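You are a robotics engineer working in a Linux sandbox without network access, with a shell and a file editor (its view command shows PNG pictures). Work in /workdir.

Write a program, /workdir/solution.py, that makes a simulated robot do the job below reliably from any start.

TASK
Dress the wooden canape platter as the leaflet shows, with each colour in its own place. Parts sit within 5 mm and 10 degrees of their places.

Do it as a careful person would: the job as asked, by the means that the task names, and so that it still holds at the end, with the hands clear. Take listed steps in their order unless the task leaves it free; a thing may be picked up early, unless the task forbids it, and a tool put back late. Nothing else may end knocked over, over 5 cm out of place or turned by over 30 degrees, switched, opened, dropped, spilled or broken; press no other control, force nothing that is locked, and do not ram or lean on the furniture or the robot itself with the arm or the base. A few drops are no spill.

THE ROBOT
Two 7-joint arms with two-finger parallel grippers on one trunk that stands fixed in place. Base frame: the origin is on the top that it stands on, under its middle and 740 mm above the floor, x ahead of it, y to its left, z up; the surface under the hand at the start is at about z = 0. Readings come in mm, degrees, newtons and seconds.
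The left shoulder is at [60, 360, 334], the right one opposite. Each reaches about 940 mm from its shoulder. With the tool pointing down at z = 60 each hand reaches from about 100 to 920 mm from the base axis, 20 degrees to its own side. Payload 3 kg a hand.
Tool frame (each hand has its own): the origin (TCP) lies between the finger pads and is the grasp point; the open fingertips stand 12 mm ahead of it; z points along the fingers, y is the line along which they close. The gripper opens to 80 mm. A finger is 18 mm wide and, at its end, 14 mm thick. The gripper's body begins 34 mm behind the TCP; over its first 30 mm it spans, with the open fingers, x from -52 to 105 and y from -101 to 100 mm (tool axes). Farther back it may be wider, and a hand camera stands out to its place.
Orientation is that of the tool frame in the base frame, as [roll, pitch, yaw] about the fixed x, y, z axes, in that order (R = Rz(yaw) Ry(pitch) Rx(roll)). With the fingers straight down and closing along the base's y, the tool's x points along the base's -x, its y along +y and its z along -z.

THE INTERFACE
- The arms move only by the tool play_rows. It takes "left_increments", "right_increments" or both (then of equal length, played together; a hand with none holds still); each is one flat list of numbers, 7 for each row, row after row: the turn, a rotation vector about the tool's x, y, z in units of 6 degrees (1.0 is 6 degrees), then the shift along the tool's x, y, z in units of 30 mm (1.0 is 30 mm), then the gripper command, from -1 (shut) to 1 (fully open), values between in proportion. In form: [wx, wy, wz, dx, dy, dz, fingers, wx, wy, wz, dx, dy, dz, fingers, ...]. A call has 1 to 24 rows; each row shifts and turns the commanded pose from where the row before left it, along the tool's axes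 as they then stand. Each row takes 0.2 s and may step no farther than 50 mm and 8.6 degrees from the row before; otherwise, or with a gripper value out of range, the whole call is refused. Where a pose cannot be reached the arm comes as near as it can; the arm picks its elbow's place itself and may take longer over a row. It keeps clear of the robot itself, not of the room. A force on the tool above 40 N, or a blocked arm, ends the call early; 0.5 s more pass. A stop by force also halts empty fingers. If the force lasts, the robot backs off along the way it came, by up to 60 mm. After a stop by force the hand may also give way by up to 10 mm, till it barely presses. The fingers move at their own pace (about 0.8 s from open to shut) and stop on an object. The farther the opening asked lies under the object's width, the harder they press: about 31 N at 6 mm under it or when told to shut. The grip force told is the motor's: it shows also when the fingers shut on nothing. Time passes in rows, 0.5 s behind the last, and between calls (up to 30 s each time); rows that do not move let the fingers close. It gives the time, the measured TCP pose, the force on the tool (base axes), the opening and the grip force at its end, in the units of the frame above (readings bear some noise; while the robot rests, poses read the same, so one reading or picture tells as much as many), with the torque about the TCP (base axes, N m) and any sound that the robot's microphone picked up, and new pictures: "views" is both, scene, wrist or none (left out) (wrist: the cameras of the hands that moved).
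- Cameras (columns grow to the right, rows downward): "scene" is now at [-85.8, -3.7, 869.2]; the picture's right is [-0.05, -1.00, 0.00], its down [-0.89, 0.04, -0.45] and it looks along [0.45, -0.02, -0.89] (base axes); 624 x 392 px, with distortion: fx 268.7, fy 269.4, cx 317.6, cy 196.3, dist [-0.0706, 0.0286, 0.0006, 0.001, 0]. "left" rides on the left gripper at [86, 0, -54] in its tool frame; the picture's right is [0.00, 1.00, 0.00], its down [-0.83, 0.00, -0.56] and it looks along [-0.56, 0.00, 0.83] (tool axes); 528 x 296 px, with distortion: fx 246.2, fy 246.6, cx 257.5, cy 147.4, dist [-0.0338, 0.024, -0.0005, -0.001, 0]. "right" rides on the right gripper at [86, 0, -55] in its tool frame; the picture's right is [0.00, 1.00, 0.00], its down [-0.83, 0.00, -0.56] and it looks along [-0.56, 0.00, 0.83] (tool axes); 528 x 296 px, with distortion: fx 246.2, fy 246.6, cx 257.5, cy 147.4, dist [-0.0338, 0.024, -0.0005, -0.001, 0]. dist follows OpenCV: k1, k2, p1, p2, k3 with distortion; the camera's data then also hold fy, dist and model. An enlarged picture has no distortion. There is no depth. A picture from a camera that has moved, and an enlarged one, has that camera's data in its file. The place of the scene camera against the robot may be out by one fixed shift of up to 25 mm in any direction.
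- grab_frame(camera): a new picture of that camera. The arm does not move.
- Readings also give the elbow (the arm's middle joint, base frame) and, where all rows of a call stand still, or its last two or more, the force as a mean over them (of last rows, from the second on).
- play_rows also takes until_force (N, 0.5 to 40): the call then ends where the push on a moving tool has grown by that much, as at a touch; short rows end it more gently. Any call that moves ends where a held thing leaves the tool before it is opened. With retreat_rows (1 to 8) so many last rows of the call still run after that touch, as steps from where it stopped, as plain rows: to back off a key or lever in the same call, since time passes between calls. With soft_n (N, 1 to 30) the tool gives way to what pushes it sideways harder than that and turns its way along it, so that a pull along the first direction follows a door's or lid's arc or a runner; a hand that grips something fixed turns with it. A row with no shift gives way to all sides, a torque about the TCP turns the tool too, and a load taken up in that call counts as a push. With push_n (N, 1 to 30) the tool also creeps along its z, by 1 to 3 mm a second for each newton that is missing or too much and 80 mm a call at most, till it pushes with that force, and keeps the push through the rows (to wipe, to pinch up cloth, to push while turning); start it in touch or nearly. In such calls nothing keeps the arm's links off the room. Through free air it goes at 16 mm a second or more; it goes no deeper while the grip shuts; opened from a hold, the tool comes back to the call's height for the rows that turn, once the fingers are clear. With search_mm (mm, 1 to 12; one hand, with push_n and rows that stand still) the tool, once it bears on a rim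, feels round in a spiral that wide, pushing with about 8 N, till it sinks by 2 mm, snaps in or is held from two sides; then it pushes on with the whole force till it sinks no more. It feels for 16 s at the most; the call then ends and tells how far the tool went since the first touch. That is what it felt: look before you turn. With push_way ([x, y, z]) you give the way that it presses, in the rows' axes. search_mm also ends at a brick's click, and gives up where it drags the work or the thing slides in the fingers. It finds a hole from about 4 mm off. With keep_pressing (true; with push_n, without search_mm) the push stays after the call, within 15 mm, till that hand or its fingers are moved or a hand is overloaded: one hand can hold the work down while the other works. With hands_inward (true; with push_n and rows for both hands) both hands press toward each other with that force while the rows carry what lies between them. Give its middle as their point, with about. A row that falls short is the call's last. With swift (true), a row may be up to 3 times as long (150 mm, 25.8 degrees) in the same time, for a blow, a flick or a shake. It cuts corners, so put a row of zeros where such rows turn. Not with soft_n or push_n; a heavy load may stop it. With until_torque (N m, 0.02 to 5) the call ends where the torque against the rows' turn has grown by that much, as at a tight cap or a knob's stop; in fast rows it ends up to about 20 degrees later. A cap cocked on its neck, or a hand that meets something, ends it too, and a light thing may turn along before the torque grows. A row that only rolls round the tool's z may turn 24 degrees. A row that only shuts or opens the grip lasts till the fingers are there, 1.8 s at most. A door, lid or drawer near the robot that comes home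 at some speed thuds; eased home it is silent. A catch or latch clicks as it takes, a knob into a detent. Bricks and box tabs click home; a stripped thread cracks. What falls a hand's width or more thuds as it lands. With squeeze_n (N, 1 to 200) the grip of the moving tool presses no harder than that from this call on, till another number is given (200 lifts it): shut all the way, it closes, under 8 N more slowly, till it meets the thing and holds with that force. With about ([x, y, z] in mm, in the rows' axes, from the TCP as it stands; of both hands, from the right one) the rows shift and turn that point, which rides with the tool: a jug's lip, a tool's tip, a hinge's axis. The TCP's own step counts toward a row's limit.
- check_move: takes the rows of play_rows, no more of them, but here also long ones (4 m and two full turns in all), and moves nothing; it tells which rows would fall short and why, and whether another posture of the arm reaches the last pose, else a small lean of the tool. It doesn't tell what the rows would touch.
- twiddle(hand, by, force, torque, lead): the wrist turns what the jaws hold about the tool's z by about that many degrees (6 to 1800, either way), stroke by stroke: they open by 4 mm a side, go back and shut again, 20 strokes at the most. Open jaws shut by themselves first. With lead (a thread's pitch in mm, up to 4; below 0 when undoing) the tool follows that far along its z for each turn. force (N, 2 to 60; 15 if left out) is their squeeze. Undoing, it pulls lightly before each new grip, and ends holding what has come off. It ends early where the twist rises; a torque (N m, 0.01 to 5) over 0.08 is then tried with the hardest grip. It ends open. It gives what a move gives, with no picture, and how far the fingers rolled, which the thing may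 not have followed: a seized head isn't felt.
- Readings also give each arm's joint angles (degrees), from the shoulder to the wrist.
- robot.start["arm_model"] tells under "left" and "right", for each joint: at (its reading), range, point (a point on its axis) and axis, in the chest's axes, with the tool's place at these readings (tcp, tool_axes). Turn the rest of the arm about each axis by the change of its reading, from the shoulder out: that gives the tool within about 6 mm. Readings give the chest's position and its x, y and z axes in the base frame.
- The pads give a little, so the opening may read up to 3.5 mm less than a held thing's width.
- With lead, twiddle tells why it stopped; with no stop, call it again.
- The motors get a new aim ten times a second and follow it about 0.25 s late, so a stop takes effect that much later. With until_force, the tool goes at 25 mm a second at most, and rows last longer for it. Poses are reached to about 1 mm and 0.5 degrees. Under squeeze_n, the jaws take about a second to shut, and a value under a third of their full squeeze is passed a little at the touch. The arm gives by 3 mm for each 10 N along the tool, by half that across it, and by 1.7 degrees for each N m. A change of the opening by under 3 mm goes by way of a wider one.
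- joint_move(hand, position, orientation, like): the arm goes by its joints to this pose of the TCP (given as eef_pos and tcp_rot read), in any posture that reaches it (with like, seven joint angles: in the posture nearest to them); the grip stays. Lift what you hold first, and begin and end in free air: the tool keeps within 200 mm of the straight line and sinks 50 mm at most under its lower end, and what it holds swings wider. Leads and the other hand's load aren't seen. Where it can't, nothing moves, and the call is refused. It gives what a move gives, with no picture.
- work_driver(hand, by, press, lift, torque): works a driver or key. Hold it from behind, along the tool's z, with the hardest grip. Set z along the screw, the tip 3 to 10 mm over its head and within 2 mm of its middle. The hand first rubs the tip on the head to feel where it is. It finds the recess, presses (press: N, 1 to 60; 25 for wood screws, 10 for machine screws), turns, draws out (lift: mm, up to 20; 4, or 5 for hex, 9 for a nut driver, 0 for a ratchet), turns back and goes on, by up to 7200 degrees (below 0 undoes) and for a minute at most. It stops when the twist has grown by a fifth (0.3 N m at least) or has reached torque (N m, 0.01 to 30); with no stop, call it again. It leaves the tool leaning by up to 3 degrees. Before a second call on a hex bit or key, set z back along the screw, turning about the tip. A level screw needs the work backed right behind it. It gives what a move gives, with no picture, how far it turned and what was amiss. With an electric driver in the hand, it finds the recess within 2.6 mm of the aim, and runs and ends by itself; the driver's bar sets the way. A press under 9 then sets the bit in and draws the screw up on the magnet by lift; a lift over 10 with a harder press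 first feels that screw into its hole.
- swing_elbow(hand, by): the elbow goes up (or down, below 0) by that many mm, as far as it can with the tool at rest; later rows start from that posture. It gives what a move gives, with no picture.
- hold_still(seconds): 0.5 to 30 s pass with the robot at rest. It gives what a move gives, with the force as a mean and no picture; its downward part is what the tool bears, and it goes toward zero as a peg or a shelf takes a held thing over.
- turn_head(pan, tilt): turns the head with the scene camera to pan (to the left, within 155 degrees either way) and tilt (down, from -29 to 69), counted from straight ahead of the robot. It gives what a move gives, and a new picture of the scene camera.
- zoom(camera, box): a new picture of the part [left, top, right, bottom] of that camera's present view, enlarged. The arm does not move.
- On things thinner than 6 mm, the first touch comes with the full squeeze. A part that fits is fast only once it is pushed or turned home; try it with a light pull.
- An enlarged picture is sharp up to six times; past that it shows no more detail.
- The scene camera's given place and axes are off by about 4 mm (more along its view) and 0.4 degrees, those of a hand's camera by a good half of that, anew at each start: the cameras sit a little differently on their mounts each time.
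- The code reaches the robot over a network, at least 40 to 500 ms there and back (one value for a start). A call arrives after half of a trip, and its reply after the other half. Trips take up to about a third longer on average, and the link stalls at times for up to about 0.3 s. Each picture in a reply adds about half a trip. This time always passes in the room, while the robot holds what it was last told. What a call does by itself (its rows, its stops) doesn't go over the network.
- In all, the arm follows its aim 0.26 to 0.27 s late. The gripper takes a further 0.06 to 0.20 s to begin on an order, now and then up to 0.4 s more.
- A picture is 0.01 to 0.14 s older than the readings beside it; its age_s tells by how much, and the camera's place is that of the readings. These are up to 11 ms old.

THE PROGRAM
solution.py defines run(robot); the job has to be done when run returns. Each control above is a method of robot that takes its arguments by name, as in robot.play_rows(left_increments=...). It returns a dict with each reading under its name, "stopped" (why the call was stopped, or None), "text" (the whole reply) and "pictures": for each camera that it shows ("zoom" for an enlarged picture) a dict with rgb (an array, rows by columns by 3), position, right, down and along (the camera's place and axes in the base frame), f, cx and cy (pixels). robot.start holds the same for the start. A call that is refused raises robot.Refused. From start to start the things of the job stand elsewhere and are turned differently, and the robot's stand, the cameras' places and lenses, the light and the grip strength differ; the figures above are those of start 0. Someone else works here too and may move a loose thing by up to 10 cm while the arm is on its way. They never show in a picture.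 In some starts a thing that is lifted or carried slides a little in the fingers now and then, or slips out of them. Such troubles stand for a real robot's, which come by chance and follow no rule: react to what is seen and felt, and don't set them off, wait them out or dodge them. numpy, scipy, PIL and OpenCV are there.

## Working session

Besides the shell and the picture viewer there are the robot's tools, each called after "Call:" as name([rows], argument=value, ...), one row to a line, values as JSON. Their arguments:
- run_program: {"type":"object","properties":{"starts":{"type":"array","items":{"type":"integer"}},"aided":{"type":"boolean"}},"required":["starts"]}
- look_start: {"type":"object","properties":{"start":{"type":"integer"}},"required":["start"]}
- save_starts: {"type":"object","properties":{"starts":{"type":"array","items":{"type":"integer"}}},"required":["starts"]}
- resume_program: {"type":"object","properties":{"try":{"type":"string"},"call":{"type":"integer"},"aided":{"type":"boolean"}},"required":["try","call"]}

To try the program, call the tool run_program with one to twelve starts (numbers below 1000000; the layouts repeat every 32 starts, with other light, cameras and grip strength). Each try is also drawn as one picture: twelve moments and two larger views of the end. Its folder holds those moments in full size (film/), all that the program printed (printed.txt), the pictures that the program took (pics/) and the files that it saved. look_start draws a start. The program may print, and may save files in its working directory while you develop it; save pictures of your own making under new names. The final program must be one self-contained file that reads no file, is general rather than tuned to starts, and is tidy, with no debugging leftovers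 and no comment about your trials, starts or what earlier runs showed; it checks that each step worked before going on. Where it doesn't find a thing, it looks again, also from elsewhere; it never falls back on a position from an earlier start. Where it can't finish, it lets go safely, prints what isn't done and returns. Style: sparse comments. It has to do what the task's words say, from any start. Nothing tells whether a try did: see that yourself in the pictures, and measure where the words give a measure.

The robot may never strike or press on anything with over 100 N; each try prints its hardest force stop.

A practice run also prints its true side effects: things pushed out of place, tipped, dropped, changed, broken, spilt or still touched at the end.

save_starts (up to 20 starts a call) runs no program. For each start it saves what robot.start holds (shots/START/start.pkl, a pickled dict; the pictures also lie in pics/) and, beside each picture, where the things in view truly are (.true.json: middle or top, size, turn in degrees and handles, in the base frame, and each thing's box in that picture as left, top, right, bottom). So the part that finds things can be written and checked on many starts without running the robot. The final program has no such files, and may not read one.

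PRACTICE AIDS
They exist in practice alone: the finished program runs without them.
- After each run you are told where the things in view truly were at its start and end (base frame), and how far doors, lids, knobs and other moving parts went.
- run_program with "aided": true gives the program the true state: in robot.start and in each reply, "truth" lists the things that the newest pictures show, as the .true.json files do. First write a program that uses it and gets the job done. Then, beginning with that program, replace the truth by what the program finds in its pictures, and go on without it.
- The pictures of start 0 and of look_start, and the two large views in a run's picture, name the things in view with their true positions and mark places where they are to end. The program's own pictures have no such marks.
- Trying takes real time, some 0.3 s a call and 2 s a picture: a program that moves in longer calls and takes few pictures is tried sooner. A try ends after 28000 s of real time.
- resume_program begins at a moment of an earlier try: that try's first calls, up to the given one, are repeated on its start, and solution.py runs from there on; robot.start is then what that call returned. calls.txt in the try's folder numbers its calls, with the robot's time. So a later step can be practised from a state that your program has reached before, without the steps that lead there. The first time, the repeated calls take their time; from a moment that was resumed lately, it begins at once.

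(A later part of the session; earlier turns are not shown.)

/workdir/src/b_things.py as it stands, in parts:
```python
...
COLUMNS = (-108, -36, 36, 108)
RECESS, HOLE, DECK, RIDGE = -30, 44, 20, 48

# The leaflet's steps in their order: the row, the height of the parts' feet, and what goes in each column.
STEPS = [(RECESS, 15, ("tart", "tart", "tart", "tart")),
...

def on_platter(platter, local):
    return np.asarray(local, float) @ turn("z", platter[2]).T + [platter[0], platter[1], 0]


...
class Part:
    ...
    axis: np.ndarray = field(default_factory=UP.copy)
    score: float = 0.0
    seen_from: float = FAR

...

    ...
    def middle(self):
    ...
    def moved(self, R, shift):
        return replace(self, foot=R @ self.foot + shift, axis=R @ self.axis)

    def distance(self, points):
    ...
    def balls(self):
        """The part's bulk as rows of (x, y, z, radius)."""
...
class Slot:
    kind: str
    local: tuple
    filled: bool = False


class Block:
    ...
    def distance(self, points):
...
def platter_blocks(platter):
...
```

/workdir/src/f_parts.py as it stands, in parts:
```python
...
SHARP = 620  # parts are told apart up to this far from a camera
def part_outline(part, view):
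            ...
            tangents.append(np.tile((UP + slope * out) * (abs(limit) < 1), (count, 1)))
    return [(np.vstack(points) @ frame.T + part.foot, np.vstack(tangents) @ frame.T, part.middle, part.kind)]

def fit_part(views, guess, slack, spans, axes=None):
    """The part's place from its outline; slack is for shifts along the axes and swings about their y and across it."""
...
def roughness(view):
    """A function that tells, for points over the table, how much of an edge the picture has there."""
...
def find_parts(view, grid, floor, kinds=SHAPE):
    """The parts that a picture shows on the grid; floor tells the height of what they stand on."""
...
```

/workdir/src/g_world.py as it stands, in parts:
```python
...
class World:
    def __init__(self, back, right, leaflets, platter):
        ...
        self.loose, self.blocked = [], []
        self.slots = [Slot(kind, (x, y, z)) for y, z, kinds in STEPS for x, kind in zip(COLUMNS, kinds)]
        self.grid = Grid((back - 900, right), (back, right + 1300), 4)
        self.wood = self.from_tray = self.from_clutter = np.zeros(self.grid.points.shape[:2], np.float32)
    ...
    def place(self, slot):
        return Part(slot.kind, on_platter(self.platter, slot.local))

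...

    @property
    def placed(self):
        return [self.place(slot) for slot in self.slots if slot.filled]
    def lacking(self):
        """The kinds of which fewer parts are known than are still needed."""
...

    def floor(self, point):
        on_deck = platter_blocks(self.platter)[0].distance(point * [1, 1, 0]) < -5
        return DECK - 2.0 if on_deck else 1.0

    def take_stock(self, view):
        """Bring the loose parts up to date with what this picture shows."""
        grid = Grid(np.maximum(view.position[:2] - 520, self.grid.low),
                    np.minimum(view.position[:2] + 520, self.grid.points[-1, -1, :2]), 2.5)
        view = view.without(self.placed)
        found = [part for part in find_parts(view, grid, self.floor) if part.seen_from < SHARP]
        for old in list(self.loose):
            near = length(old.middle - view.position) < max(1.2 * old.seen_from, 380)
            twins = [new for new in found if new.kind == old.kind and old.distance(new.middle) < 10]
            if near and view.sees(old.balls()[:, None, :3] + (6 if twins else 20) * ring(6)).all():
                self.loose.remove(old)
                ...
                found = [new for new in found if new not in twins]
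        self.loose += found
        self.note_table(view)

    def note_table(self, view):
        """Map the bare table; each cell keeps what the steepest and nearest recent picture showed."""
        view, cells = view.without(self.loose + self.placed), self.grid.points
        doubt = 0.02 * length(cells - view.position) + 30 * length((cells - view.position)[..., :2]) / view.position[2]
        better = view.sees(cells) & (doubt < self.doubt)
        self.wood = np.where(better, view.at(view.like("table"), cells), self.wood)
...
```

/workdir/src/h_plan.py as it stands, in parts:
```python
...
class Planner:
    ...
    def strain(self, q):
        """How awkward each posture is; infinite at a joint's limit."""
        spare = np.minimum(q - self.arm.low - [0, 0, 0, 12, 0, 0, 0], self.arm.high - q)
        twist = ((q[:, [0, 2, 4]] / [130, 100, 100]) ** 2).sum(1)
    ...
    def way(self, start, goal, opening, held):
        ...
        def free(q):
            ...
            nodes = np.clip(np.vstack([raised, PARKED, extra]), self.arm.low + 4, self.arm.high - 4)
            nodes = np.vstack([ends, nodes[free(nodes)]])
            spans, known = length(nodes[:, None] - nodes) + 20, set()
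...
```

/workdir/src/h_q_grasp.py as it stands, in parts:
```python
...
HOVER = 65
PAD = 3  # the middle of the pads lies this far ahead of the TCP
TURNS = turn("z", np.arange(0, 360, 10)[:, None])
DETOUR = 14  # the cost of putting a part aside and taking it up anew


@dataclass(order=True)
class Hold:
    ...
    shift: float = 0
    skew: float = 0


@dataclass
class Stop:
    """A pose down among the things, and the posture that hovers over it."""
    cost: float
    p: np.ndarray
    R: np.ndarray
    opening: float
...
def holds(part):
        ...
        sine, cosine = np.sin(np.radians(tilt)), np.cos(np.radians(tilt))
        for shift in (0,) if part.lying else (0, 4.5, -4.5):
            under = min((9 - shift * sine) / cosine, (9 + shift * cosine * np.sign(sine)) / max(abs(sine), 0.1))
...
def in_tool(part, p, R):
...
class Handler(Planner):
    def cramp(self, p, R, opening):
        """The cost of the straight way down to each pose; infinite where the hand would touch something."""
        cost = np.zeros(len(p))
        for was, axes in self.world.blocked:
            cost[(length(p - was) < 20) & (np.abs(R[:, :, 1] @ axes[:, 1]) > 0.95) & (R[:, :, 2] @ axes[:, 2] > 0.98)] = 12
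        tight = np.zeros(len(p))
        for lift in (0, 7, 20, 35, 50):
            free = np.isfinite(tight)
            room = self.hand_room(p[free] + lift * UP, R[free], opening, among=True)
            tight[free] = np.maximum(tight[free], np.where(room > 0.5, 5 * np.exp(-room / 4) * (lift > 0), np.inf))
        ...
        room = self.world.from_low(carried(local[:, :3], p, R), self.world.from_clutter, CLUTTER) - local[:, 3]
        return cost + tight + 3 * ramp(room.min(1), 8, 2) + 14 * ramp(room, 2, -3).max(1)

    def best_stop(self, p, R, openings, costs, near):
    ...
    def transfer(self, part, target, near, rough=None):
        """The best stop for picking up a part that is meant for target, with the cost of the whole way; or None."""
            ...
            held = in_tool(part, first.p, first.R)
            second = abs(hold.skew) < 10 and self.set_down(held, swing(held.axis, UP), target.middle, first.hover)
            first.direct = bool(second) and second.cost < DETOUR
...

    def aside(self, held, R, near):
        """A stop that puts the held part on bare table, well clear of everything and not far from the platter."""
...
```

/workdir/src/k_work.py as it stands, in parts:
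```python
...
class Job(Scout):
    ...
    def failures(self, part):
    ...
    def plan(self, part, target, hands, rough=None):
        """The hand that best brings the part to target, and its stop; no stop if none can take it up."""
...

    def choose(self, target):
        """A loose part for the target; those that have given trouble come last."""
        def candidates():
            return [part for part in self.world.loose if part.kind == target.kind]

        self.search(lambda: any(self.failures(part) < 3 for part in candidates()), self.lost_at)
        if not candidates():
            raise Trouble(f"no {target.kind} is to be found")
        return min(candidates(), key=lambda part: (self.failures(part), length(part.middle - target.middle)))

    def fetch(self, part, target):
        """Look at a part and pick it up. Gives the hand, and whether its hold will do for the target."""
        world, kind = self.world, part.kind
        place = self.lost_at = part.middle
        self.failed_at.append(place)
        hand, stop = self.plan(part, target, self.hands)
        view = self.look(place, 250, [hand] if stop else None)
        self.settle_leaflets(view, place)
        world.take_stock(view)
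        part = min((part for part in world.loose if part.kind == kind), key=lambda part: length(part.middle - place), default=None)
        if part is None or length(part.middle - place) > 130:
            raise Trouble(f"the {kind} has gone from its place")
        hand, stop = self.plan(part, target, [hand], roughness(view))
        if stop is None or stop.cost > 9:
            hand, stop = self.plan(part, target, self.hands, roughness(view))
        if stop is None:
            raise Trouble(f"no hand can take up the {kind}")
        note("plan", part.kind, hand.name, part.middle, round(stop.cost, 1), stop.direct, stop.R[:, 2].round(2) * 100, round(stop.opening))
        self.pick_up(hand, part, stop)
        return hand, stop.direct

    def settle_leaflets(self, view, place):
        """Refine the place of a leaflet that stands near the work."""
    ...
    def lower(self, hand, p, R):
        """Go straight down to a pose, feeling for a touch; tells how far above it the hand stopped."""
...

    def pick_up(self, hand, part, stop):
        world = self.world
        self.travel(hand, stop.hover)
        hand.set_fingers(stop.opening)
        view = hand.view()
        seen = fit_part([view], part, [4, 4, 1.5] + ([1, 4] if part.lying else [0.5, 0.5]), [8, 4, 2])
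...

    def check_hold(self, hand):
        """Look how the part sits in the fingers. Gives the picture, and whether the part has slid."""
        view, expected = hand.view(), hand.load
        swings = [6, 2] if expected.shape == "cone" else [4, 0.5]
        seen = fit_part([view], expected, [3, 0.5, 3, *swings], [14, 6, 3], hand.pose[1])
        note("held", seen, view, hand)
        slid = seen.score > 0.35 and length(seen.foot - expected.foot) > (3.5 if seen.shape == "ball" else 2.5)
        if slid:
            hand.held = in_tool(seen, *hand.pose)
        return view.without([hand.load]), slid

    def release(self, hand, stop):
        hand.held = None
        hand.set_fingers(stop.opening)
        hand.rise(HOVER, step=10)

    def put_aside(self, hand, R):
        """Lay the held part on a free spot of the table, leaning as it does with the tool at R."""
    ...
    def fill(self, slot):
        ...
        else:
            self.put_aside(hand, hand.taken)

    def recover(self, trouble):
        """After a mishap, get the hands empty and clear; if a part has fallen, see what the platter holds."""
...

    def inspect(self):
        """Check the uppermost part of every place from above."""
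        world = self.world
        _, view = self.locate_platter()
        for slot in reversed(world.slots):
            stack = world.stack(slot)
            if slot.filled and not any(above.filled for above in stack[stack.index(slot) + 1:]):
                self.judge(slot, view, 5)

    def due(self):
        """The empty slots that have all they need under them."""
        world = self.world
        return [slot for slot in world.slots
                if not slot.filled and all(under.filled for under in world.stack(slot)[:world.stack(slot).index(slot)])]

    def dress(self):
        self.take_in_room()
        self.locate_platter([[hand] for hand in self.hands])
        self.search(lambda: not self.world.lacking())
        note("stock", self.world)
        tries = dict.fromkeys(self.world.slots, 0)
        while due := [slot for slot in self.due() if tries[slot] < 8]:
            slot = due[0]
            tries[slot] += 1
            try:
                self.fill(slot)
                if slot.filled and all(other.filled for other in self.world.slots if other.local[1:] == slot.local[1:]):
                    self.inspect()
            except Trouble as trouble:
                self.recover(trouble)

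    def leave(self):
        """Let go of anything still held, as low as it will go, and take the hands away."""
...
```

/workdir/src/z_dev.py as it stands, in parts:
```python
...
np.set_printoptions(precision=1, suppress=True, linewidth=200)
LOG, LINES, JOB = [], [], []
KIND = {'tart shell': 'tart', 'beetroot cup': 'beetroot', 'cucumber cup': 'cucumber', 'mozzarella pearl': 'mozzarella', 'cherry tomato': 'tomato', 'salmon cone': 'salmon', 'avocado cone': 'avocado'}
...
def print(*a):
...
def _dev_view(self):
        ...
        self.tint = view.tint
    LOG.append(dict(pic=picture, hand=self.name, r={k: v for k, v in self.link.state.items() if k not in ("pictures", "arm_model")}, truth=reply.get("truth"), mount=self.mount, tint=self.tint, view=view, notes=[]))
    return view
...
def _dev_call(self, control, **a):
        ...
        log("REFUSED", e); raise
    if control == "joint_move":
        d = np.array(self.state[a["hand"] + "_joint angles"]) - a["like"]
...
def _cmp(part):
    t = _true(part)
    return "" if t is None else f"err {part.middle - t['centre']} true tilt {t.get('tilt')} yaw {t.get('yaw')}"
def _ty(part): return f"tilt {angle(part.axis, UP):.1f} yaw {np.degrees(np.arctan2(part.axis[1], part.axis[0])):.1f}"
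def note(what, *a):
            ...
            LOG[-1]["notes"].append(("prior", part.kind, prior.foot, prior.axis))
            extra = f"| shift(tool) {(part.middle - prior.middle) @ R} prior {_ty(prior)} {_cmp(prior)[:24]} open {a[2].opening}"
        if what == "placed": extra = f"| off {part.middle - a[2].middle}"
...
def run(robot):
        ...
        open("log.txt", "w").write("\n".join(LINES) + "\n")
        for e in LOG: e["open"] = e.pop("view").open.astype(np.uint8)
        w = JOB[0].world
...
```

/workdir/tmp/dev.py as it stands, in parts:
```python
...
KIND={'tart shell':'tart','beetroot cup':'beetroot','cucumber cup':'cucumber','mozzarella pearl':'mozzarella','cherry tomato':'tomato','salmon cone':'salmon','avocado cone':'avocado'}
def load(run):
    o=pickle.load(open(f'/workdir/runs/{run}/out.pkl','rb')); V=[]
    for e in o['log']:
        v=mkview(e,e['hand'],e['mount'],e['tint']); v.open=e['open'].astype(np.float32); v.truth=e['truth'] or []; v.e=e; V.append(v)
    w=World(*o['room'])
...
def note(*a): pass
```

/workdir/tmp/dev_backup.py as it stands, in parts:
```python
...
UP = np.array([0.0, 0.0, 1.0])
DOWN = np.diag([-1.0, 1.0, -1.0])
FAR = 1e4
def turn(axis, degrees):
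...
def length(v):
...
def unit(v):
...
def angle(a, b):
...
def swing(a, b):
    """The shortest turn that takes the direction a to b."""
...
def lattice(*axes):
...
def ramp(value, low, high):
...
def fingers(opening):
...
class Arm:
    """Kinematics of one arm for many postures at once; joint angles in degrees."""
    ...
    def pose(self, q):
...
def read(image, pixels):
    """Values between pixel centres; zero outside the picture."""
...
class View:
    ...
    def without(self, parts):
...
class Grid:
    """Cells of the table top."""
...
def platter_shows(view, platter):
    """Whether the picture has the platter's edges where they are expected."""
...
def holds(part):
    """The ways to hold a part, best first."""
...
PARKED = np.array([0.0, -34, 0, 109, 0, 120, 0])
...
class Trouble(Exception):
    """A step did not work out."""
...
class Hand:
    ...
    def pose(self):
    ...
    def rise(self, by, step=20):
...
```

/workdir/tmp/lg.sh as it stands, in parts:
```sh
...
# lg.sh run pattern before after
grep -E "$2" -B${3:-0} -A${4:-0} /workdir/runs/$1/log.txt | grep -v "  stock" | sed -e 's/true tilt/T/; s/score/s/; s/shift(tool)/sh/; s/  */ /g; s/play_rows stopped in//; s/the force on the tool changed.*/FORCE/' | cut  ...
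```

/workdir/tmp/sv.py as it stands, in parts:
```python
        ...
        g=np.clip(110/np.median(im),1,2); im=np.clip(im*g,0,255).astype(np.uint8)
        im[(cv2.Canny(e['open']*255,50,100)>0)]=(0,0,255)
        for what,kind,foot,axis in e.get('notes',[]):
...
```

View /workdir/tmp/g.png

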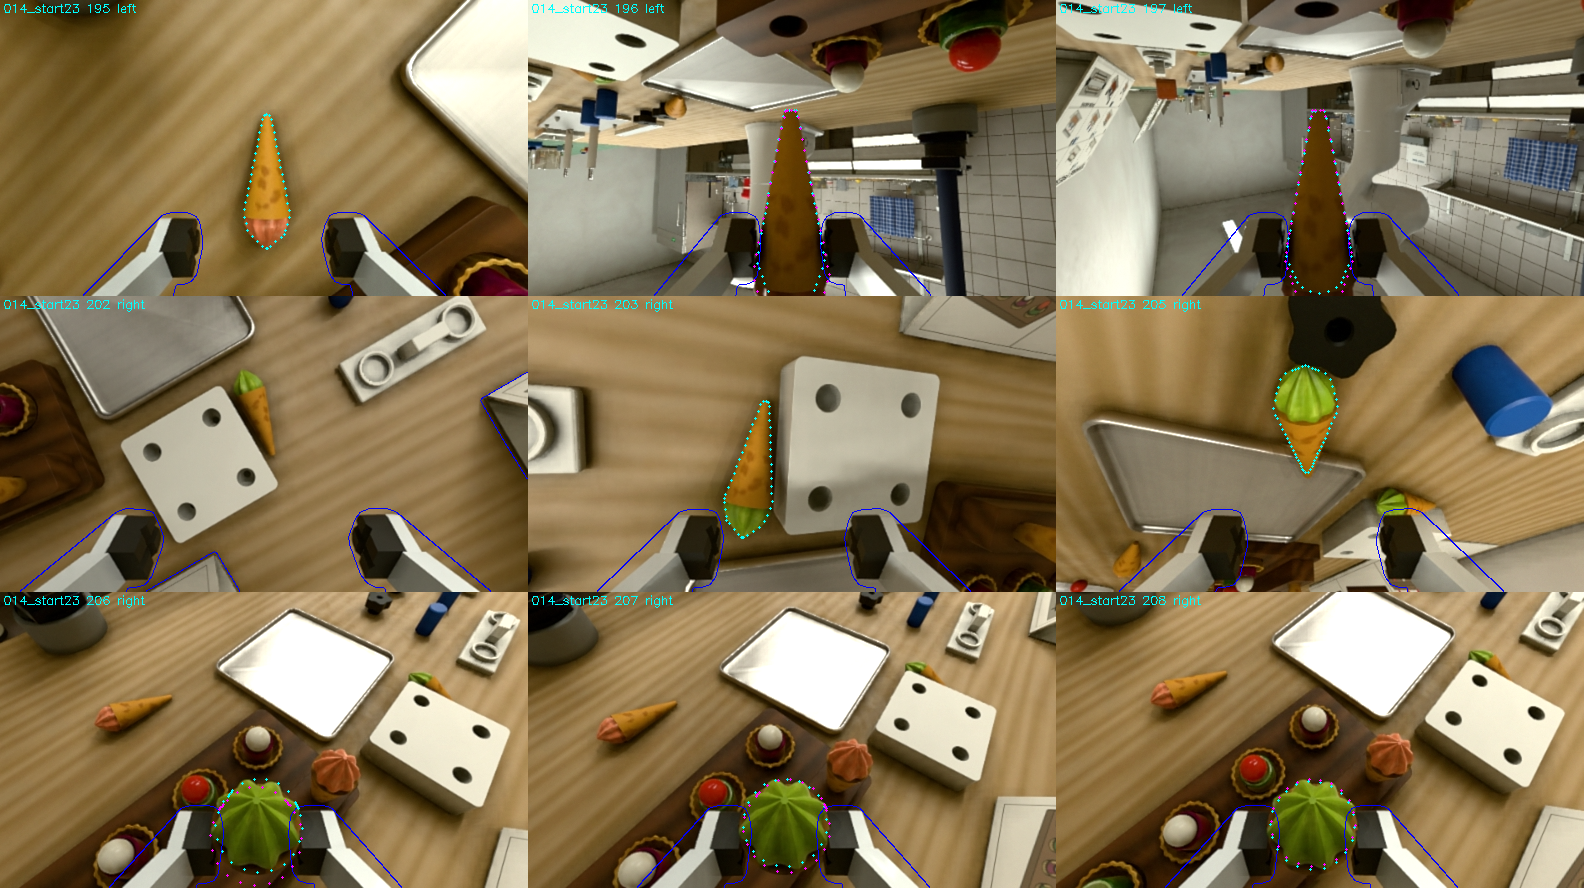

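```bash
cd /workdir; tmp/lg.sh 014_start5 "." | grep -v -E "leaflet|shut|posture" | sed -n '/1376s v119/,$p' | sed -e 's/yaw [-0-9.]* //g; s/prior.*open/open/' | cut -c1-150 | awk 'NR<=16 || /tart/' | head -48; grep -E "held" runs/01[24]_start5/log.txt | sed -e 's/.*held//; s/true tilt/T/; s/score/s/; s/shift(tool)/sh/; s/  */ /g; s/yaw [-0-9.]* //g; s/prior.*open/open/' | awk '{print}' | grep -v -E "T [01] " | cut -c1-140 | head
```

```text
[1376s v119] plan beetroot right [ 378. -420.2 11.1] 2.7 True [-23. 8. -97.] 53
[1385s v120] hover beetroot right [ 379.3 -419.9 9.9] tilt 0.1 s 0.87 err [ 0.3 0.1 -1.1] T 0 
[1393s v120] lowered [-0.2 1. -0.2] False
[1401s v121] held beetroot right [357.6 -35.8 95.6] tilt 0.7 s 0.95 err [-0.4 0.2 -0.4] T 0 | sh [ 0.3 -0.1 -1.2] open 29.1
[1409s v121] lowered [0.6 0.2 1.2] True
[1413s v122] placed beetroot right [360.6 -35.2 29.1] tilt 11.1 s 0.60 err [ 0.6 1.8 -0.9] T 0 | off [ 2.4 1.5 -0.4]
[1413s v122] PRINT the beetroot does not sit in its place
[1420s v123] plan beetroot right [360.6 -35.2 29.1] 5.7 True [ 12. 15. -98.] 53
[1434s v124] hover beetroot right [359.8 -36.6 28.6] tilt 11.1 s 0.53 err [-0.2 0.4 -1.4] T 0 
[1441s v124] lowered [ 0.6 -0.1 -0.9] False
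[1451s v125] held beetroot right [360.3 -34.2 97.3] tilt 0.3 s 0.45 err [-0.7 1.8 -1.7] T 10 | sh [-3.1 -0.5 -2.8] open 30.4
[1453s v126] held beetroot right [361.5 -33.4 92.9] tilt 4.1 s 0.48 err [ 2.5 4.6 -4.1] T 10 | sh [-4.5 -0.8 1.8] open 30.4
[1455s v127] held beetroot right [361.5 -33.2 93.5] tilt 6.8 s 0.58 err [ 5.5 7.8 -4.5] T 6 | sh [-4.2 -0.6 1.2] open 30.4
[1457s v128] held beetroot right [359.1 -35.7 94.4] tilt 1.5 s 0.76 err [ 7.1 9.3 -2.6] T 3 | sh [-1.3 -0.1 0.5] open 30.4
[1462s v128] lowered [ 0.3 1.1 14.2] True
[1469s v129] platter [391.3 -1.6 -89.3] [0.8] 4.505714327120258
[2773s v244] placed tart left [361.8 -37.9 22.2] tilt 0.0 s 0.00 err [ 0.8 -72.9 -0.8] T 0 | off [0. 0. 0.]
[3056s v270] plan tart left [117.3 252.8 8.1] 13.7 True [-40. 69. -60.] 73
[3071s v271] hover tart left [117.8 252.7 6.5] tilt 0.0 s 1.00 err [-0.2 0.7 -1.5] T 0 
[3088s v272] held tart left [357.7 -39.9 84.3] tilt 1.3 s 0.59 err [-0.3 0.1 -5.7] T 29 | sh [-5.2 -0.4 -2.3] open 48.9
[3090s v273] held tart left [361.5 -38.4 87.3] tilt 1.5 s 0.71 err [-0.5 -0.4 -5.7] T 30 | sh [-0.3 -0.2 0.2] open 48.9
[3095s v273] PRINT the tart slipped out of the fingers
[3104s v274] placed tart left [356.7 39.1 23. ] tilt 1.2 s 0.87 err [-2.3 0.1 -0. ] T 0 | off [-1. 6.3 0.7]
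[3216s v278] plan tart right [356.7 -31.9 24.5] 7.1 True [ 23. 8. -97.] 73
[3231s v279] hover tart right [357.3 -31.7 22.9] tilt 0.0 s 0.80 err [-0.7 0.3 -0.1] T 0 
[3239s v279] PRINT the fingers do not get down to the tart
[3252s v280] plan tart right [356.8 -31.9 24.4] 7.2 True [ 21. -12. -97.] 73
[3267s v281] hover tart right [358.3 -31.8 22.9] tilt 0.1 s 1.00 err [ 0.3 0.2 -0.1] T 0 
[3282s v282] held tart right [360. 32.5 88.4] tilt 1.3 s 0.92 err [ 1. -0.5 -0.6] T 0 | sh [ 2.2 0. -0.1] open 48.7
[3300s v284] held tart right [361. 38. 90.1] tilt 0.4 s 0.81 err [1. 0. 0.1] T 4 | sh [ 2.4 -0.2 -1.1] open 48.3
[3302s v285] held tart right [359.3 38.6 89.5] tilt 2.7 s 0.59 err [ 0.3 -0.4 0.5] T 3 | sh [ 0. 0.2 -0.1] open 48.3
[3319s v287] held tart right [360.2 37.4 92.5] tilt 0.8 s 0.56 err [ 1.2 -1.6 3.5] T 4 | sh [ 2.3 0.1 -2.8] open 48.0
[3319s v287] PRINT the tart does not go into its place
[3342s v288] plan tart right [216.5 -33.8 8.2] 4.1 True [-12. -21. -97.] 73
[3350s v289] hover tart right [216.7 -33.7 7.7] tilt 0.1 s 0.93 err [-0.3 -0.7 -0.3] T 0 
[3367s v290] held tart right [358.9 38.5 88.6] tilt 1.1 s 0.70 err [-0.1 -0.5 -0.4] T 0 | sh [-0.4 0. -0.4] open 49.3
[3385s v292] held tart right [358.4 39.1 88.3] tilt 1.3 s 0.74 err [ 0.4 0.1 -0.7] T 0 | sh [-0.5 -0. -0.3] open 49.1
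[3402s v294] held tart right [357.9 38.8 87.9] tilt 1.4 s 0.78 err [-0.1 -0.2 -1.1] T 0 | sh [-0.9 -0. -0.2] open 49.1
[3419s v296] held tart right [359.1 38.4 88.6] tilt 0.7 s 0.73 err [ 0.1 0.4 -0.4] T 3 | sh [ 0.6 0. -0.4] open 48.6
[3431s v298] held tart right [359.6 39. 88.9] tilt 0.2 s 0.58 err [ 0.6 0. -0.1] T 4 | sh [ 0.6 0. -0.5] open 48.6
[3441s v299] PRINT the tart does not go into its place
[3529s v302] plan tart right [214.6 -36.8 8. ] 4.1 True [-16. -19. -97.] 73
[3537s v303] hover tart right [215.2 -36.4 7.5] tilt 0.0 s 0.97 err [ 0.2 -0.4 -0.5] T 0 
[3554s v304] held tart right [358.3 38.9 86.2] tilt 1.5 s 0.79 err [ 0.3 -0.1 -1.8] T 0 | sh [-0.8 -0. 0.6] open 49.2
[3571s v306] held tart right [358.3 38.7 88. ] tilt 1.8 s 0.63 err [-0.7 0.7 -1. ] T 3 | sh [-0.6 0.3 -0.7] open 48.8
[3589s v308] held tart right [358.4 38.6 90.3] tilt 4.4 s 0.69 err [0.4 0.6 0.3] T 4 | sh [ 0.5 0.6 -2.7] open 49.0
[3591s v309] held tart right [358.4 38.6 87.4] tilt 1.0 s 0.68 err [-0.6 0.6 -1.6] T 6 | sh [-1.2 0. 1.4] open 49.0
[3608s v311] held tart right [358.5 38.8 88.6] tilt 0.3 s 0.63 err [-0.5 0.8 -0.4] T 6 | sh [-0.6 -0.3 0.3] open 49.1
 mozzarella left [357.8 108.7 109.8] tilt 0.7 s 0.63 err [-2.2 0.7 2.8] T 2 | sh [ 1.3 0. -0.6] open 21.8
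 mozzarella left [357.1 108. 111.1] tilt 0.2 s 0.58 err [-2.9 -0. 3.1] T 4 | sh [ 2.4 0. -1.8] open 21.8
 mozzarella right [235.4 166.5 77.3] tilt 0.3 s 0.63 err [-0.6 -1.5 1.3] T 127 | sh [ 2.2 -0.1 1.3] open 21.5
 mozzarella right [356.7 105.4 109.6] tilt 0.3 s 0.46 err [-1.3 -1.6 2.6] T 127 | sh [ 3.3 -0.1 0.1] open 21.5
 mozzarella right [356.5 105.7 110.2] tilt 0.4 s 0.30 err [-1.5 -1.3 3.2] T 125 | sh [ 3.4 0.1 -0.4] open 21.6
 mozzarella right [356.3 105.7 110.2] tilt 0.5 s 0.55 err [-1.7 -1.3 3.2] T 125 | sh [ 3.7 0.1 -0.8] open 21.6
 thing left the tool; the commanded pose is now the measured one
 thing left the tool; the commanded pose is now the measured one
 tomato right [368.2 0. 94.6] tilt 0.2 s 0.77 err [ 0.2 1. -0.4] T 127 | sh [ 0.1 0. -0.3] open 22.0
 tomato right [358.6 35.8 109.3] tilt 0.1 s 0.77 err [-0.4 -0.2 -0.7] T 127 | sh [ 0.3 0.1 -0.3] open 21.7
```

```bash
cd /workdir; python tmp/sv.py 014_start5:270,271,272,273,122,274; grep -E "v27[0-3]\]" runs/014_start5/log.txt | grep -E "shut|lowered|stopped" | cut -c1-200
```

```text
[3079s v271] lowered [ 0.3 -0.5  1.5] False
[3082s v271] shut 48.9
[3095s v273] stopped play_rows stopped in row 12 (left hand): the held thing left the tool; the commanded pose is now the measured one
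```

View /workdir/tmp/g.png

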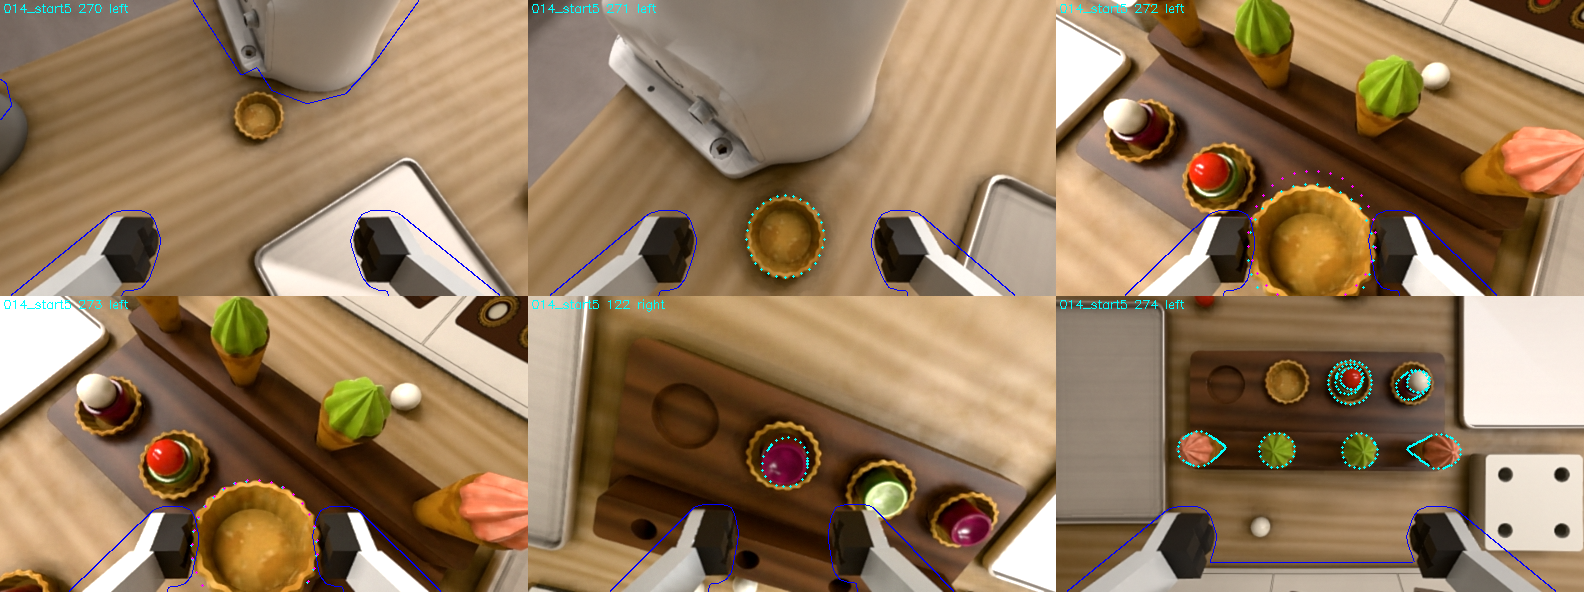

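```bash
cd /workdir; cat > tmp/p1.py <<'EOF'
exec(open('/workdir/tmp/sub.py').read())
# things
between('b_things.py', '''# The leaflet's steps''', '''def on_platter''', '''# The leaflet's steps in their order: the row, the height of the parts' feet and of the rim
# that they sit in, and what goes in each column.
STEPS = [(RECESS, 15, 20, ("tart", "tart", "tart", "tart")),
         (RECESS, 19, 30, ("beetroot", "cucumber", "beetroot", "cucumber")),
         (RECESS, 36, 40, ("mozzarella", "tomato", "mozzarella", "tomato")),
         (HOLE, 22, 49, ("salmon", "avocado", "avocado", "salmon"))]


''')
sub('b_things.py', '''    score: float = 0.0
''', '''    hidden_under: float = -FAR
    score: float = 0.0
''')
sub('b_things.py', '''        return replace(self, foot=R @ self.foot + shift, axis=R @ self.axis)''', '''        return Part(self.kind, R @ self.foot + shift, R @ self.axis)''')
sub('b_things.py', '''    local: tuple
''', '''    local: tuple
    rim: float
''')
sub('f_parts.py', '''    return [(np.vstack(points) @ frame.T + part.foot, np.vstack(tangents) @ frame.T, part.middle, part.kind)]''',
'''    points = np.vstack(points) @ frame.T + part.foot
    return [(points, np.vstack(tangents) @ frame.T * (points[:, 2:] > part.hidden_under), part.middle, part.kind)]''')
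# world
sub('g_world.py', '''        self.slots = [Slot(kind, (x, y, z)) for y, z, kinds in STEPS for x, kind in zip(COLUMNS, kinds)]
''', '''        self.steps = [[Slot(kind, (x, y, z), rim) for x, kind in zip(COLUMNS, kinds)] for y, z, rim, kinds in STEPS]
        self.slots = sum(self.steps, [])
''')
between('g_world.py', '''        return Part(slot.kind, on_platter''', '''    @property
    def placed''', '''        return Part(slot.kind, on_platter(self.platter, slot.local), hidden_under=slot.rim)

    def stacks(self):
        """For each place on the platter, its uppermost filled slot and the slot that comes next; None where there is none."""
        for place in dict.fromkeys(slot.local[:2] for slot in self.slots):
            stack = [None] + [slot for slot in self.slots if slot.local[:2] == place] + [None]
            count = sum(slot.filled for slot in stack[1:-1])
            yield stack[count], stack[count + 1]

''')
between('g_world.py', '''    def floor(self, point):''', '''        for old in list(self.loose):''', '''    def floor(self, point):
        for top, upcoming in self.stacks():
            if top and upcoming and length((self.place(top).foot - point)[:2]) < 18:
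                return upcoming.local[2]
        on_deck = platter_blocks(self.platter)[0].distance(point * [1, 1, 0]) < -5
        return DECK - 2.0 if on_deck else 1.0

    def take_stock(self, view):
        """Bring the loose parts up to date with what this picture shows."""
        grid = Grid(np.maximum(view.position[:2] - 520, self.grid.low),
                    np.minimum(view.position[:2] + 520, self.grid.points[-1, -1, :2]), 2.5)
        whole, view = view, view.without(self.placed)
        found = [part for part in find_parts(view, grid, self.floor) if part.seen_from < SHARP]
''')
sub('g_world.py', '''        self.loose += found
        self.note_table(view)
''', '''        self.loose += found
        if self.placed and (lost := self.lacking() - {"tart"}):
            for part in find_parts(whole, grid, self.floor, lost):
                known = [other for other in self.loose + self.placed if other.kind == part.kind]
                if part.score > 0.6 and part.seen_from < 400 and all(other.distance(part.middle) > 12 for other in known):
                    self.loose.append(part)
        self.note_table(view)
''')
# planning
sub('h_plan.py', '''        spare = np.minimum(q - self.arm.low - [0, 0, 0, 12, 0, 0, 0], self.arm.high - q)''',
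'''        spare = np.minimum(q - self.arm.low - [35, 45, 20, 12, 0, 0, 0], self.arm.high - [35, 0, 20, 0, 0, 0, 0] - q)''')
sub('h_plan.py', '''            nodes = np.vstack([ends, nodes[free(nodes)]])''', '''            nodes = np.vstack([ends, nodes[free(nodes) & np.isfinite(self.strain(nodes))]])''')
sub('h_q_grasp.py', '''DETOUR = 14  # the cost of putting a part aside and taking it up anew
''', '''DETOUR = 14  # the cost of putting a part aside and taking it up anew
DOUBTFUL = 40  # the cost of a pose in which the fingers will probably land on something
''')
sub('h_q_grasp.py', '''    skew: float = 0


@dataclass
class Stop''', '''    skew: float = 0

    def steady(self, part):
        """Whether the part keeps its lean in these fingers."""
        return abs(self.skew) < 10 and not (part.shape == "tart" and (self.shift or self.tilt > 45))


@dataclass
class Stop''')
sub('h_q_grasp.py', '''(0, 4.5, -4.5):''', '''(0, 4, -4, 7, -7):''')
between('h_q_grasp.py', '''        cost = np.zeros(len(p))
        for was''', '''        for lift in (0, 7''', '''        cost = np.zeros(len(p))
        for was, axes in self.world.blocked:
            alike = (length(p - was) < 20) & (np.abs(R[:, :, 1] @ axes[:, 1]) > 0.96) & (R[:, :, 2] @ axes[:, 2] > 0.98)
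            cost += DOUBTFUL * alike
        corner = p + R @ [-52, 0, -34]  # the robot keeps this corner of the gripper well away from the arms' feet
        tight = np.where(np.hypot(corner[:, 0] - 60, np.abs(corner[:, 1]) - 360) > 102, 0, np.inf)
''')
sub('h_q_grasp.py', '''14 * ramp(room, 2, -3).max(1)''', '''DOUBTFUL * ramp(room, 1, -3).max(1)''')
sub('h_q_grasp.py', '''            second = abs(hold.skew) < 10 and self''', '''            second = hold.steady(part) and self''')
sub('h_q_grasp.py', '''    def aside(self''', '''    def stroke(self, cone, near):
        """A stop for the shut fingers and a way to go from there, to roll a lying cone out of a tight place; or None."""
        R = np.concatenate([TURNS[::2] @ turn("y", tilt) @ DOWN for tilt in (0, -20, 20, 35)])
        tip_height = -(R[:, 2] @ lattice([-9, 9], [-14, 14], [12]).T).min(1)
        belly, options = cone.foot + 64 * cone.axis, []
        others = copy(self)
        others.world = copy(self.world)
        others.world.loose = [part for part in self.world.loose if part is not cone]
        for side in (-1, 1):
            way = side * unit(np.cross(UP, cone.axis))
            arc = [cone.foot + turn("z", side * swung) @ (belly - cone.foot) for swung in (20, 30, 40)]
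            room = others.world.room(np.array(arc), 15, floor=False)
            for back, height, reach, price in ((34, 3, 60, 0), (-2, belly[2] + 16.5, 50, 8)):
                p = (belly - back * way) * [1, 1, 0] + (height + tip_height)[:, None] * UP
                costs = self.cramp(p, R, 0) + others.cramp(p + reach * way, R, 0) + 8 * (1 + R[:, 2, 2])
                stop = room[0] > -2 and self.best_stop(p, R, np.zeros(len(R)), costs + price + 10 * ramp(room.min(), 30, -10), near)
                if stop:
                    options.append((stop, reach * way))
        return min(options, key=lambda option: option[0].cost, default=None)

    def aside(self''')
# work
between('k_work.py', '''    def choose(self, target):''', '''    def settle_leaflets(''', '''    def choose(self, target):
        """A loose part for the target; those that have given trouble come last."""
        def candidates():
            return [part for part in self.world.loose if part.kind == target.kind]

        self.search(candidates, self.lost_at)
        if not candidates():
            raise Trouble(f"no {target.kind} is to be found")
        return min(candidates(), key=lambda part: (self.failures(part), length(part.middle - target.middle)))

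    def study(self, part, target):
        """Look closely at a part. Gives it as now seen, with the best hand and stop for picking it up."""
        world, kind = self.world, part.kind
        place = self.lost_at = part.middle
        self.failed_at.append(place)
        hand, stop = self.plan(part, target, self.hands)
        view = self.look(place, 250, [hand] if stop else None)
        self.settle_leaflets(view, place)
        world.take_stock(view)
        part = min((part for part in world.loose if part.kind == kind), key=lambda part: length(part.middle - place), default=None)
        if part is None or length(part.middle - place) > 130:
            raise Trouble(f"the {kind} has gone from its place")
        hand, stop = self.plan(part, target, [hand], roughness(view))
        if stop is None or stop.cost > 9:
            hand, stop = self.plan(part, target, self.hands, roughness(view))
        note("plan", part.kind, hand.name, part.middle, stop and (round(stop.cost, 1), stop.direct, stop.R[:, 2].round(2) * 100, round(stop.opening)))
        return part, hand, stop

''')
between('k_work.py', '''    def pick_up(self, hand, part, stop):''', '''        hand.set_fingers(stop.opening)
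        view = hand.view()''', '''    def approach(self, hand, stop):
        try:
            self.travel(hand, stop.hover)
        except NoWay:
            self.world.blocked.append((stop.p, stop.R))
            raise

    def roll_free(self, cone):
        """Roll a lying cone away from what hems it in; tells whether there is a way to do so."""
        options = [(hand, *stroke) for hand in self.hands if (stroke := self.planner(hand).stroke(cone, hand.joints))]
        if not options:
            return False
        hand, stop, way = min(options, key=lambda option: option[1].cost + self.change_cost(option[0]))
        note("stroke", hand.name, stop.cost, stop.p, stop.R[:, 2] * 100, way)
        if stop.cost > DOUBTFUL:
            return False
        self.approach(hand, stop)
        hand.set_fingers(1)
        on_top = stop.p[2] > 30
        if self.lower(hand, stop.p - 4 * on_top * UP, stop.R) < 7:
            hand.line(hand.pose[0] + way, step=4, until_force=12)
        hand.rise(HOVER, step=10)
        return True

    def pick_up(self, hand, part, stop):
        world = self.world
        self.approach(hand, stop)
''')
between('k_work.py', '''    def check_hold(self, hand):''', '''    def release(self''', '''    def check_hold(self, hand):
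        """Look how the part sits in the fingers. Gives the picture, and whether the part has clearly slid."""
        view, expected, (p, R) = hand.view(), hand.load, hand.pose
        seen = unmoved = fit_part([view], expected, [0.5, 0.3, 0.5, 0.5, 0.3], [6, 4], R)
        if unmoved.score < 0.5:
            pivot = p + PAD * R[:, 2]
            turns = [R @ turn("y", swung) @ R.T for swung in (0, -12, 12, -25, 25)]
            fits = [fit_part([view], expected.moved(T, pivot - T @ pivot), [3, 0.5, 3, 4, 1], [14, 6, 4], R) for T in turns]
            seen = max(fits, key=lambda fit: fit.score - angle(fit.axis, expected.axis) / 150)
        note("held", seen, view, hand, unmoved.score)
        slid = seen.score > max(unmoved.score + 0.25, 0.55)
        if slid:
            hand.held = in_tool(seen, p, R)
        return view.without([hand.load]), slid

''')
between('k_work.py', '''    def put_aside(self''', '''    def recover(self''', '''    def put_aside(self, hand):
        """Lay the held part on a free spot of the table."""
        R = hand.taken if hand.held.shape == "cone" else swing(hand.held.axis, UP)
        stop = self.planner(hand).aside(hand.held, R, hand.joints)
        note("aside", stop.p)
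        self.approach(hand, stop)
        self.lower(hand, stop.p - 2 * UP, stop.R)
        self.world.loose.append(hand.load)
        self.release(hand, stop)

    def set_down(self, hand, slot):
        world, sure = self.world, False
        for _ in range(5):
            target = world.place(slot)
            stop = self.planner(hand).set_down(hand.held, swing(hand.held.axis, UP), target.middle, hand.joints)
            if stop is None:
                break
            drop = (stop.p + stop.R @ hand.held.middle - target.middle)[2]
            self.approach(hand, stop)
            view, slid = self.check_hold(hand)
            if slid:
                continue
            if not sure and not platter_shows(view.without(world.placed + world.loose), world.platter):
                sure = self.locate_platter()[0] < 2.5
                continue
            short = self.lower(hand, stop.p - (0 if drop > 0.1 else 1) * UP, stop.R)
            if short < (10 if target.shape == "cone" else 4.5):
                return self.release(hand, stop)
            hand.line(stop.p + HOVER * UP, stop.R)
            if self.locate_platter()[0] < 2.5:
                break
        raise Trouble(f"the {slot.kind} does not go into its place")

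    def sighting(self, slot, view):
        """A slot's part as the picture shows it, and how far it is from its place."""
        target = self.world.place(slot)
        seen = fit_part([view], target, [3, 3, 0.2, 0.1, 0.1], [8, 4, 2])
        note("placed", seen, view, target)
        return seen, length(seen.middle - target.middle) if seen.score > 0.3 else FAR

    def confirm(self, slot, view):
        """Whether a slot's part is in its place. A doubt is settled from above; a part that sits badly counts as loose."""
        slot.filled = True
        for look in (lambda: view, lambda: self.locate_platter()[1], lambda: self.look(self.world.place(slot).middle, 190)):
            seen, off = self.sighting(slot, look())
            if off < (6 if seen.shape == "cone" else 4.2):
                return True
        slot.filled = False
        if off < FAR:
            self.world.loose.append(seen)
        self.lost_at = seen.middle
        return False

    def fill(self, slot):
        """One go at filling a slot; what lies in its way is taken off first."""
        target = self.world.place(slot)
        bulk = target.balls()
        strays = [part for part in self.world.loose if (part.distance(bulk[:, :3]) < bulk[:, 3] + 5).any()]
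        part = max(strays, key=lambda part: part.middle[2]) if strays else self.choose(target)
        part, hand, stop = self.study(part, target)
        if part.shape == "cone" and part.lying and (stop is None or stop.cost > DOUBTFUL) and self.roll_free(part):
            return
        if stop is None:
            raise Trouble(f"no hand can take up the {part.kind}")
        self.pick_up(hand, part, stop)
        if not stop.direct or part.kind != slot.kind or len(strays) > 1:
            return self.put_aside(hand)
        self.set_down(hand, slot)
        if not self.confirm(slot, hand.view()):
            raise Trouble(f"the {slot.kind} does not sit in its place")

''')
sub('k_work.py', '''self.put_aside(hand, hand.taken)''', '''self.put_aside(hand)''')
between('k_work.py', '''    def inspect(self):''', '''    def leave(self):''', '''    def inspect(self):
        """See from above what the platter holds; a fallen part may have landed in place, or knocked another off."""
        world = self.world
        _, view = self.locate_platter()
        for top, upcoming in list(world.stacks()):
            seen, off = self.sighting(upcoming, view) if upcoming and upcoming.kind in world.lacking() else (None, FAR)
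            if off < 3 and seen.score > 0.6:
                upcoming.filled = True
            elif top and not self.confirm(top, view):
                print(f"the {top.kind} has left its place")
        world.take_stock(view)

    def dress(self):
        self.take_in_room()
        self.locate_platter([[hand] for hand in self.hands])
        world = self.world
        self.search(lambda: not world.lacking())
        note("stock", world)
        tries, checked = dict.fromkeys(world.slots, 0), False
        while step := next((step for step in world.steps if not all(slot.filled for slot in step)), None):
            slot = min((slot for slot in step if not slot.filled), key=lambda slot: tries[slot] // 3)
            tries[slot] += 1
            if tries[slot] > 9:
                raise Trouble(f"the {slot.kind} cannot be put in its place")
            try:
                self.fill(slot)
                if all(slot.filled for slot in step):
                    self.inspect()
            except Trouble as trouble:
                self.recover(trouble)

''')
sub('k_work.py', 'tries, checked = dict.fromkeys(world.slots, 0), False', 'tries = dict.fromkeys(world.slots, 0)')
# dev
sub('z_dev.py', '''    LOG.append(dict(pic''', '''    if LOG: LOG[-1]["open"] = np.packbits(LOG[-1].pop("view").open > 0)
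    LOG.append(dict(pic''')
sub('z_dev.py', '''        for e in LOG: e["open"] = e.pop("view").open.astype(np.uint8)''', '''        LOG[-1]["open"] = np.packbits(LOG[-1].pop("view").open > 0)''')
sub('z_dev.py', '''open {a[2].opening}"''', '''open {a[2].opening} s0 {a[3]:.2f}"''')
sub('z_dev.py', '''    return "" if t is None else''', '''    return "" if t is None or length(part.middle - t["centre"]) > 60 else''')
sub('z_dev.py', '''    if control == "joint_move":''', '''    if time.time() - T0 > 3300: raise RuntimeError("dev time limit")
    if control == "joint_move":''')
sub('z_dev.py', '''LOG, LINES, JOB = [], [], []''', '''LOG, LINES, JOB, T0 = [], [], [], time.time()''')
EOF
python tmp/p1.py; ./build.sh dev; sed -i "s/v.open=e\['open'\].astype(np.float32)/v.open=unpack(e)/" tmp/dev.py; cat >> tmp/dev.py <<'EOF'
def unpack(e): return (e['open'] if e['open'].ndim==2 else np.unpackbits(e['open']).reshape(296,528)).astype(np.float32)
EOF
sed -i "s/cv2.Canny(e\['open'\]\*255/cv2.Canny(unpack(e).astype(np.uint8)*255/" tmp/sv.py
cat > tmp/t3.py <<'EOF'
exec(open('/workdir/tmp/dev.py').read())
# planning of the hard parts, offline
for run,s in (('014_start23',23),('014_start5',5),('014_start0',0),('010_start1',1)):
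    o,V,w=load(run); st=pickle.load(open(f'/workdir/shots/{s}/start.pkl','rb'))
    for v in V[:2]: w.note_table(v)
    for v in V[2:10]: w.take_stock(v)
    if s==23: w.take_stock(V[202]); w.loose=[p for p in w.loose]
    arms=[Arm(st,h) for h in('left','right')]
    for p in list(w.loose):
        hard=min(length(p.middle[:2]-[60,y]) for y in(-360,360))<140 or (p.shape=='cone' and p.middle[0]>470 and p.middle[0]<560)
        if not hard: continue
        tg=w.place([x for x in w.slots if x.kind==p.kind][0])
        for k in (0,1):
            H=Handler(w,arms[k],arms[1-k],PARKED); t0=time.time(); r=H.transfer(p,tg,PARKED); t1=time.time()
            sk=H.stroke(p,PARKED) if p.shape=='cone' and (r is None or r.cost>20) else None
            print(s,p.kind,p.middle.round(),arms[k].name,r and (round(r.cost,1),r.direct,r.R[:,2].round(2)),f'{t1-t0:.1f}s',sk and (round(sk[0].cost,1),sk[0].p.round(),sk[1].round()),f'{time.time()-t1:.1f}s')
EOF
python tmp/t3.py 2>&1 | sed 's/np.float64//g; s/array//g'
```

```text
1708 solution.py
```

```bash
cd /workdir; python - <<'EOF'
s=open('tmp/dev.py').read()
s=s.replace("def load(run):","def load(run,only=None):").replace("    for e in o['log']:\n        v=mkview","    for e in (o['log'] if only is None else [o['log'][i] for i in only if i<len(o['log'])]):\n        v=mkview")
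open('tmp/dev.py','w').write(s)
s=open('tmp/t3.py').read()
s=s.replace("load(run);","load(run,list(range(10))+[202]);").replace("V[202]","V[10]")
open('tmp/t3.py','w').write(s)
EOF
python tmp/t3.py 2>&1 | sed 's/np.float64//g; s/array//g'
```

```text
23 tomato [ 100. -254.   12.] left None 3.7s None 0.0s
23 tomato [ 100. -254.   12.] right None 3.7s None 0.0s
23 salmon [531.  44.  10.] left ((23.0), False, ([ 0.17,  0.05, -0.98])) 5.4s ((11.9), ([538.,  26.,  42.]), ([-45., -22.,   0.])) 1.0s
23 salmon [531.  44.  10.] right ((23.3), False, ([ 0.17,  0.05, -0.98])) 5.5s ((11.8), ([538.,  26.,  42.]), ([-45., -22.,   0.])) 1.2s
23 avocado [478. 222.  10.] left ((39.4), np.True_, ([ 0.21, -0.27, -0.94])) 15.8s ((11.1), ([460., 227.,  42.]), ([ 8., 49., -0.])) 1.8s
23 avocado [478. 222.  10.] right ((36.3), np.True_, ([ 0.46, -0.23, -0.86])) 13.8s ((11.0), ([460., 227.,  42.]), ([ 8., 49., -0.])) 2.2s
5 tart [115. 254.   9.] left None 3.9s None 0.0s
5 tart [115. 254.   9.] right None 3.8s None 0.0s
5 salmon [504. 356.  11.] left ((5.8), np.True_, ([ 0.02, -0.04, -1.  ])) 4.7s None 0.0s
5 salmon [504. 356.  11.] right ((22.3), False, ([ 0.35,  0.22, -0.91])) 10.0s ((5.5), ([470., 374.,  17.]), ([60.,  1., -0.])) 2.2s
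5 avocado [538. 151.  11.] left ((5.9), np.True_, ([ 0.33,  0.38, -0.87])) 2.6s None 0.0s
5 avocado [538. 151.  11.] right ((6.1), np.True_, ([ 0.33,  0.38, -0.87])) 2.7s None 0.0s
0 salmon [514.  52.  11.] left ((27.7), False, ([ 0.  , -0.08, -1.  ])) 5.0s ((8.0), ([491.,  21.,  15.]), ([55., 25., -0.])) 1.4s
0 salmon [514.  52.  11.] right ((27.9), False, ([ 0.  , -0.08, -1.  ])) 5.0s ((8.0), ([491.,  21.,  15.]), ([55., 25., -0.])) 1.4s
1 avocado [525. 371.  12.] left ((5.4), np.True_, ([-0.01, -0.03, -1.  ])) 3.8s None 0.0s
1 avocado [525. 371.  12.] right ((9.1), np.True_, ([ 0.38,  0.11, -0.92])) 6.8s None 0.0s
1 avocado [510. -27.  12.] left ((28.4), False, ([-0.07, -0.01, -1.  ])) 5.3s ((9.1), ([471., -26.,  15.]), ([ 52., -30.,   0.])) 1.2s
1 avocado [510. -27.  12.] right ((28.3), False, ([-0.07, -0.01, -1.  ])) 5.1s ((9.1), ([471., -26.,  15.]), ([ 52., -30.,   0.])) 1.0s
1 salmon [527.  76.  11.] left None 4.8s ((14.4), ([522.,  94.,  44.]), ([-49.,  -8.,   0.])) 1.1s
1 salmon [527.  76.  11.] right None 5.1s ((14.5), ([522.,  94.,  44.]), ([-49.,  -8.,   0.])) 1.2s
```

```bash
cd /workdir; cat > tmp/t4.py <<'EOF'
exec(open('/workdir/tmp/dev.py').read())
for run,s,kind,c in (('014_start23',23,'tomato',(102,-250.4,0.5)),('014_start5',5,'tart',(117.6,252.5,0.5))):
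    o,V,w=load(run,list(range(10))); st=pickle.load(open(f'/workdir/shots/{s}/start.pkl','rb'))
    for v in V[:2]: w.note_table(v)
    for v in V[2:10]: w.take_stock(v)
    w.loose=[p for p in w.loose if length(p.foot-c)>20]; p=Part(kind,np.array(c,float)); w.loose.append(p)
    arms=[Arm(st,h) for h in('left','right')]
    for k in (0,1):
        H=Handler(w,arms[k],arms[1-k],PARKED); out=[]
        for h in holds(p):
            bs=H.best_stop; n=[0]
            def spy(p_,R,o_,costs,near): n[0]=np.isfinite(costs).sum(); return bs(p_,R,o_,costs,near)
            H.best_stop=spy; r=H.pick_up(p,h,PARKED); del H.best_stop
            if n[0]: out.append((h.tilt,h.shift,int(n[0]),r and round(float(r.cost),1)))
        print(s,arms[k].name,out)
EOF
python tmp/t4.py
```

```text
23 left [(53, 7, 5, 6.3)]
23 right [(53, 7, 5, 4.5)]
5 left []
5 right []
```

```bash
cd /workdir; sed -i 's/load(run,list(range(10)))/load(run,list(range(10))+([14,19,270] if s==5 else [57]))/; s/V\[2:10\]/V[2:]/' tmp/t4.py; python tmp/t4.py
```

```text
23 left [(53, 7, 5, 6.0)]
23 right [(53, 7, 5, 4.2)]
5 left [(-31, -4, 1, None), (-31, -7, 5, None), (53, 4, 6, 3.3), (53, 7, 7, 2.5)]
5 right [(-31, -4, 1, 6.9), (-31, -7, 5, 2.7), (53, 4, 6, 4.4), (53, 7, 7, 3.3)]
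```

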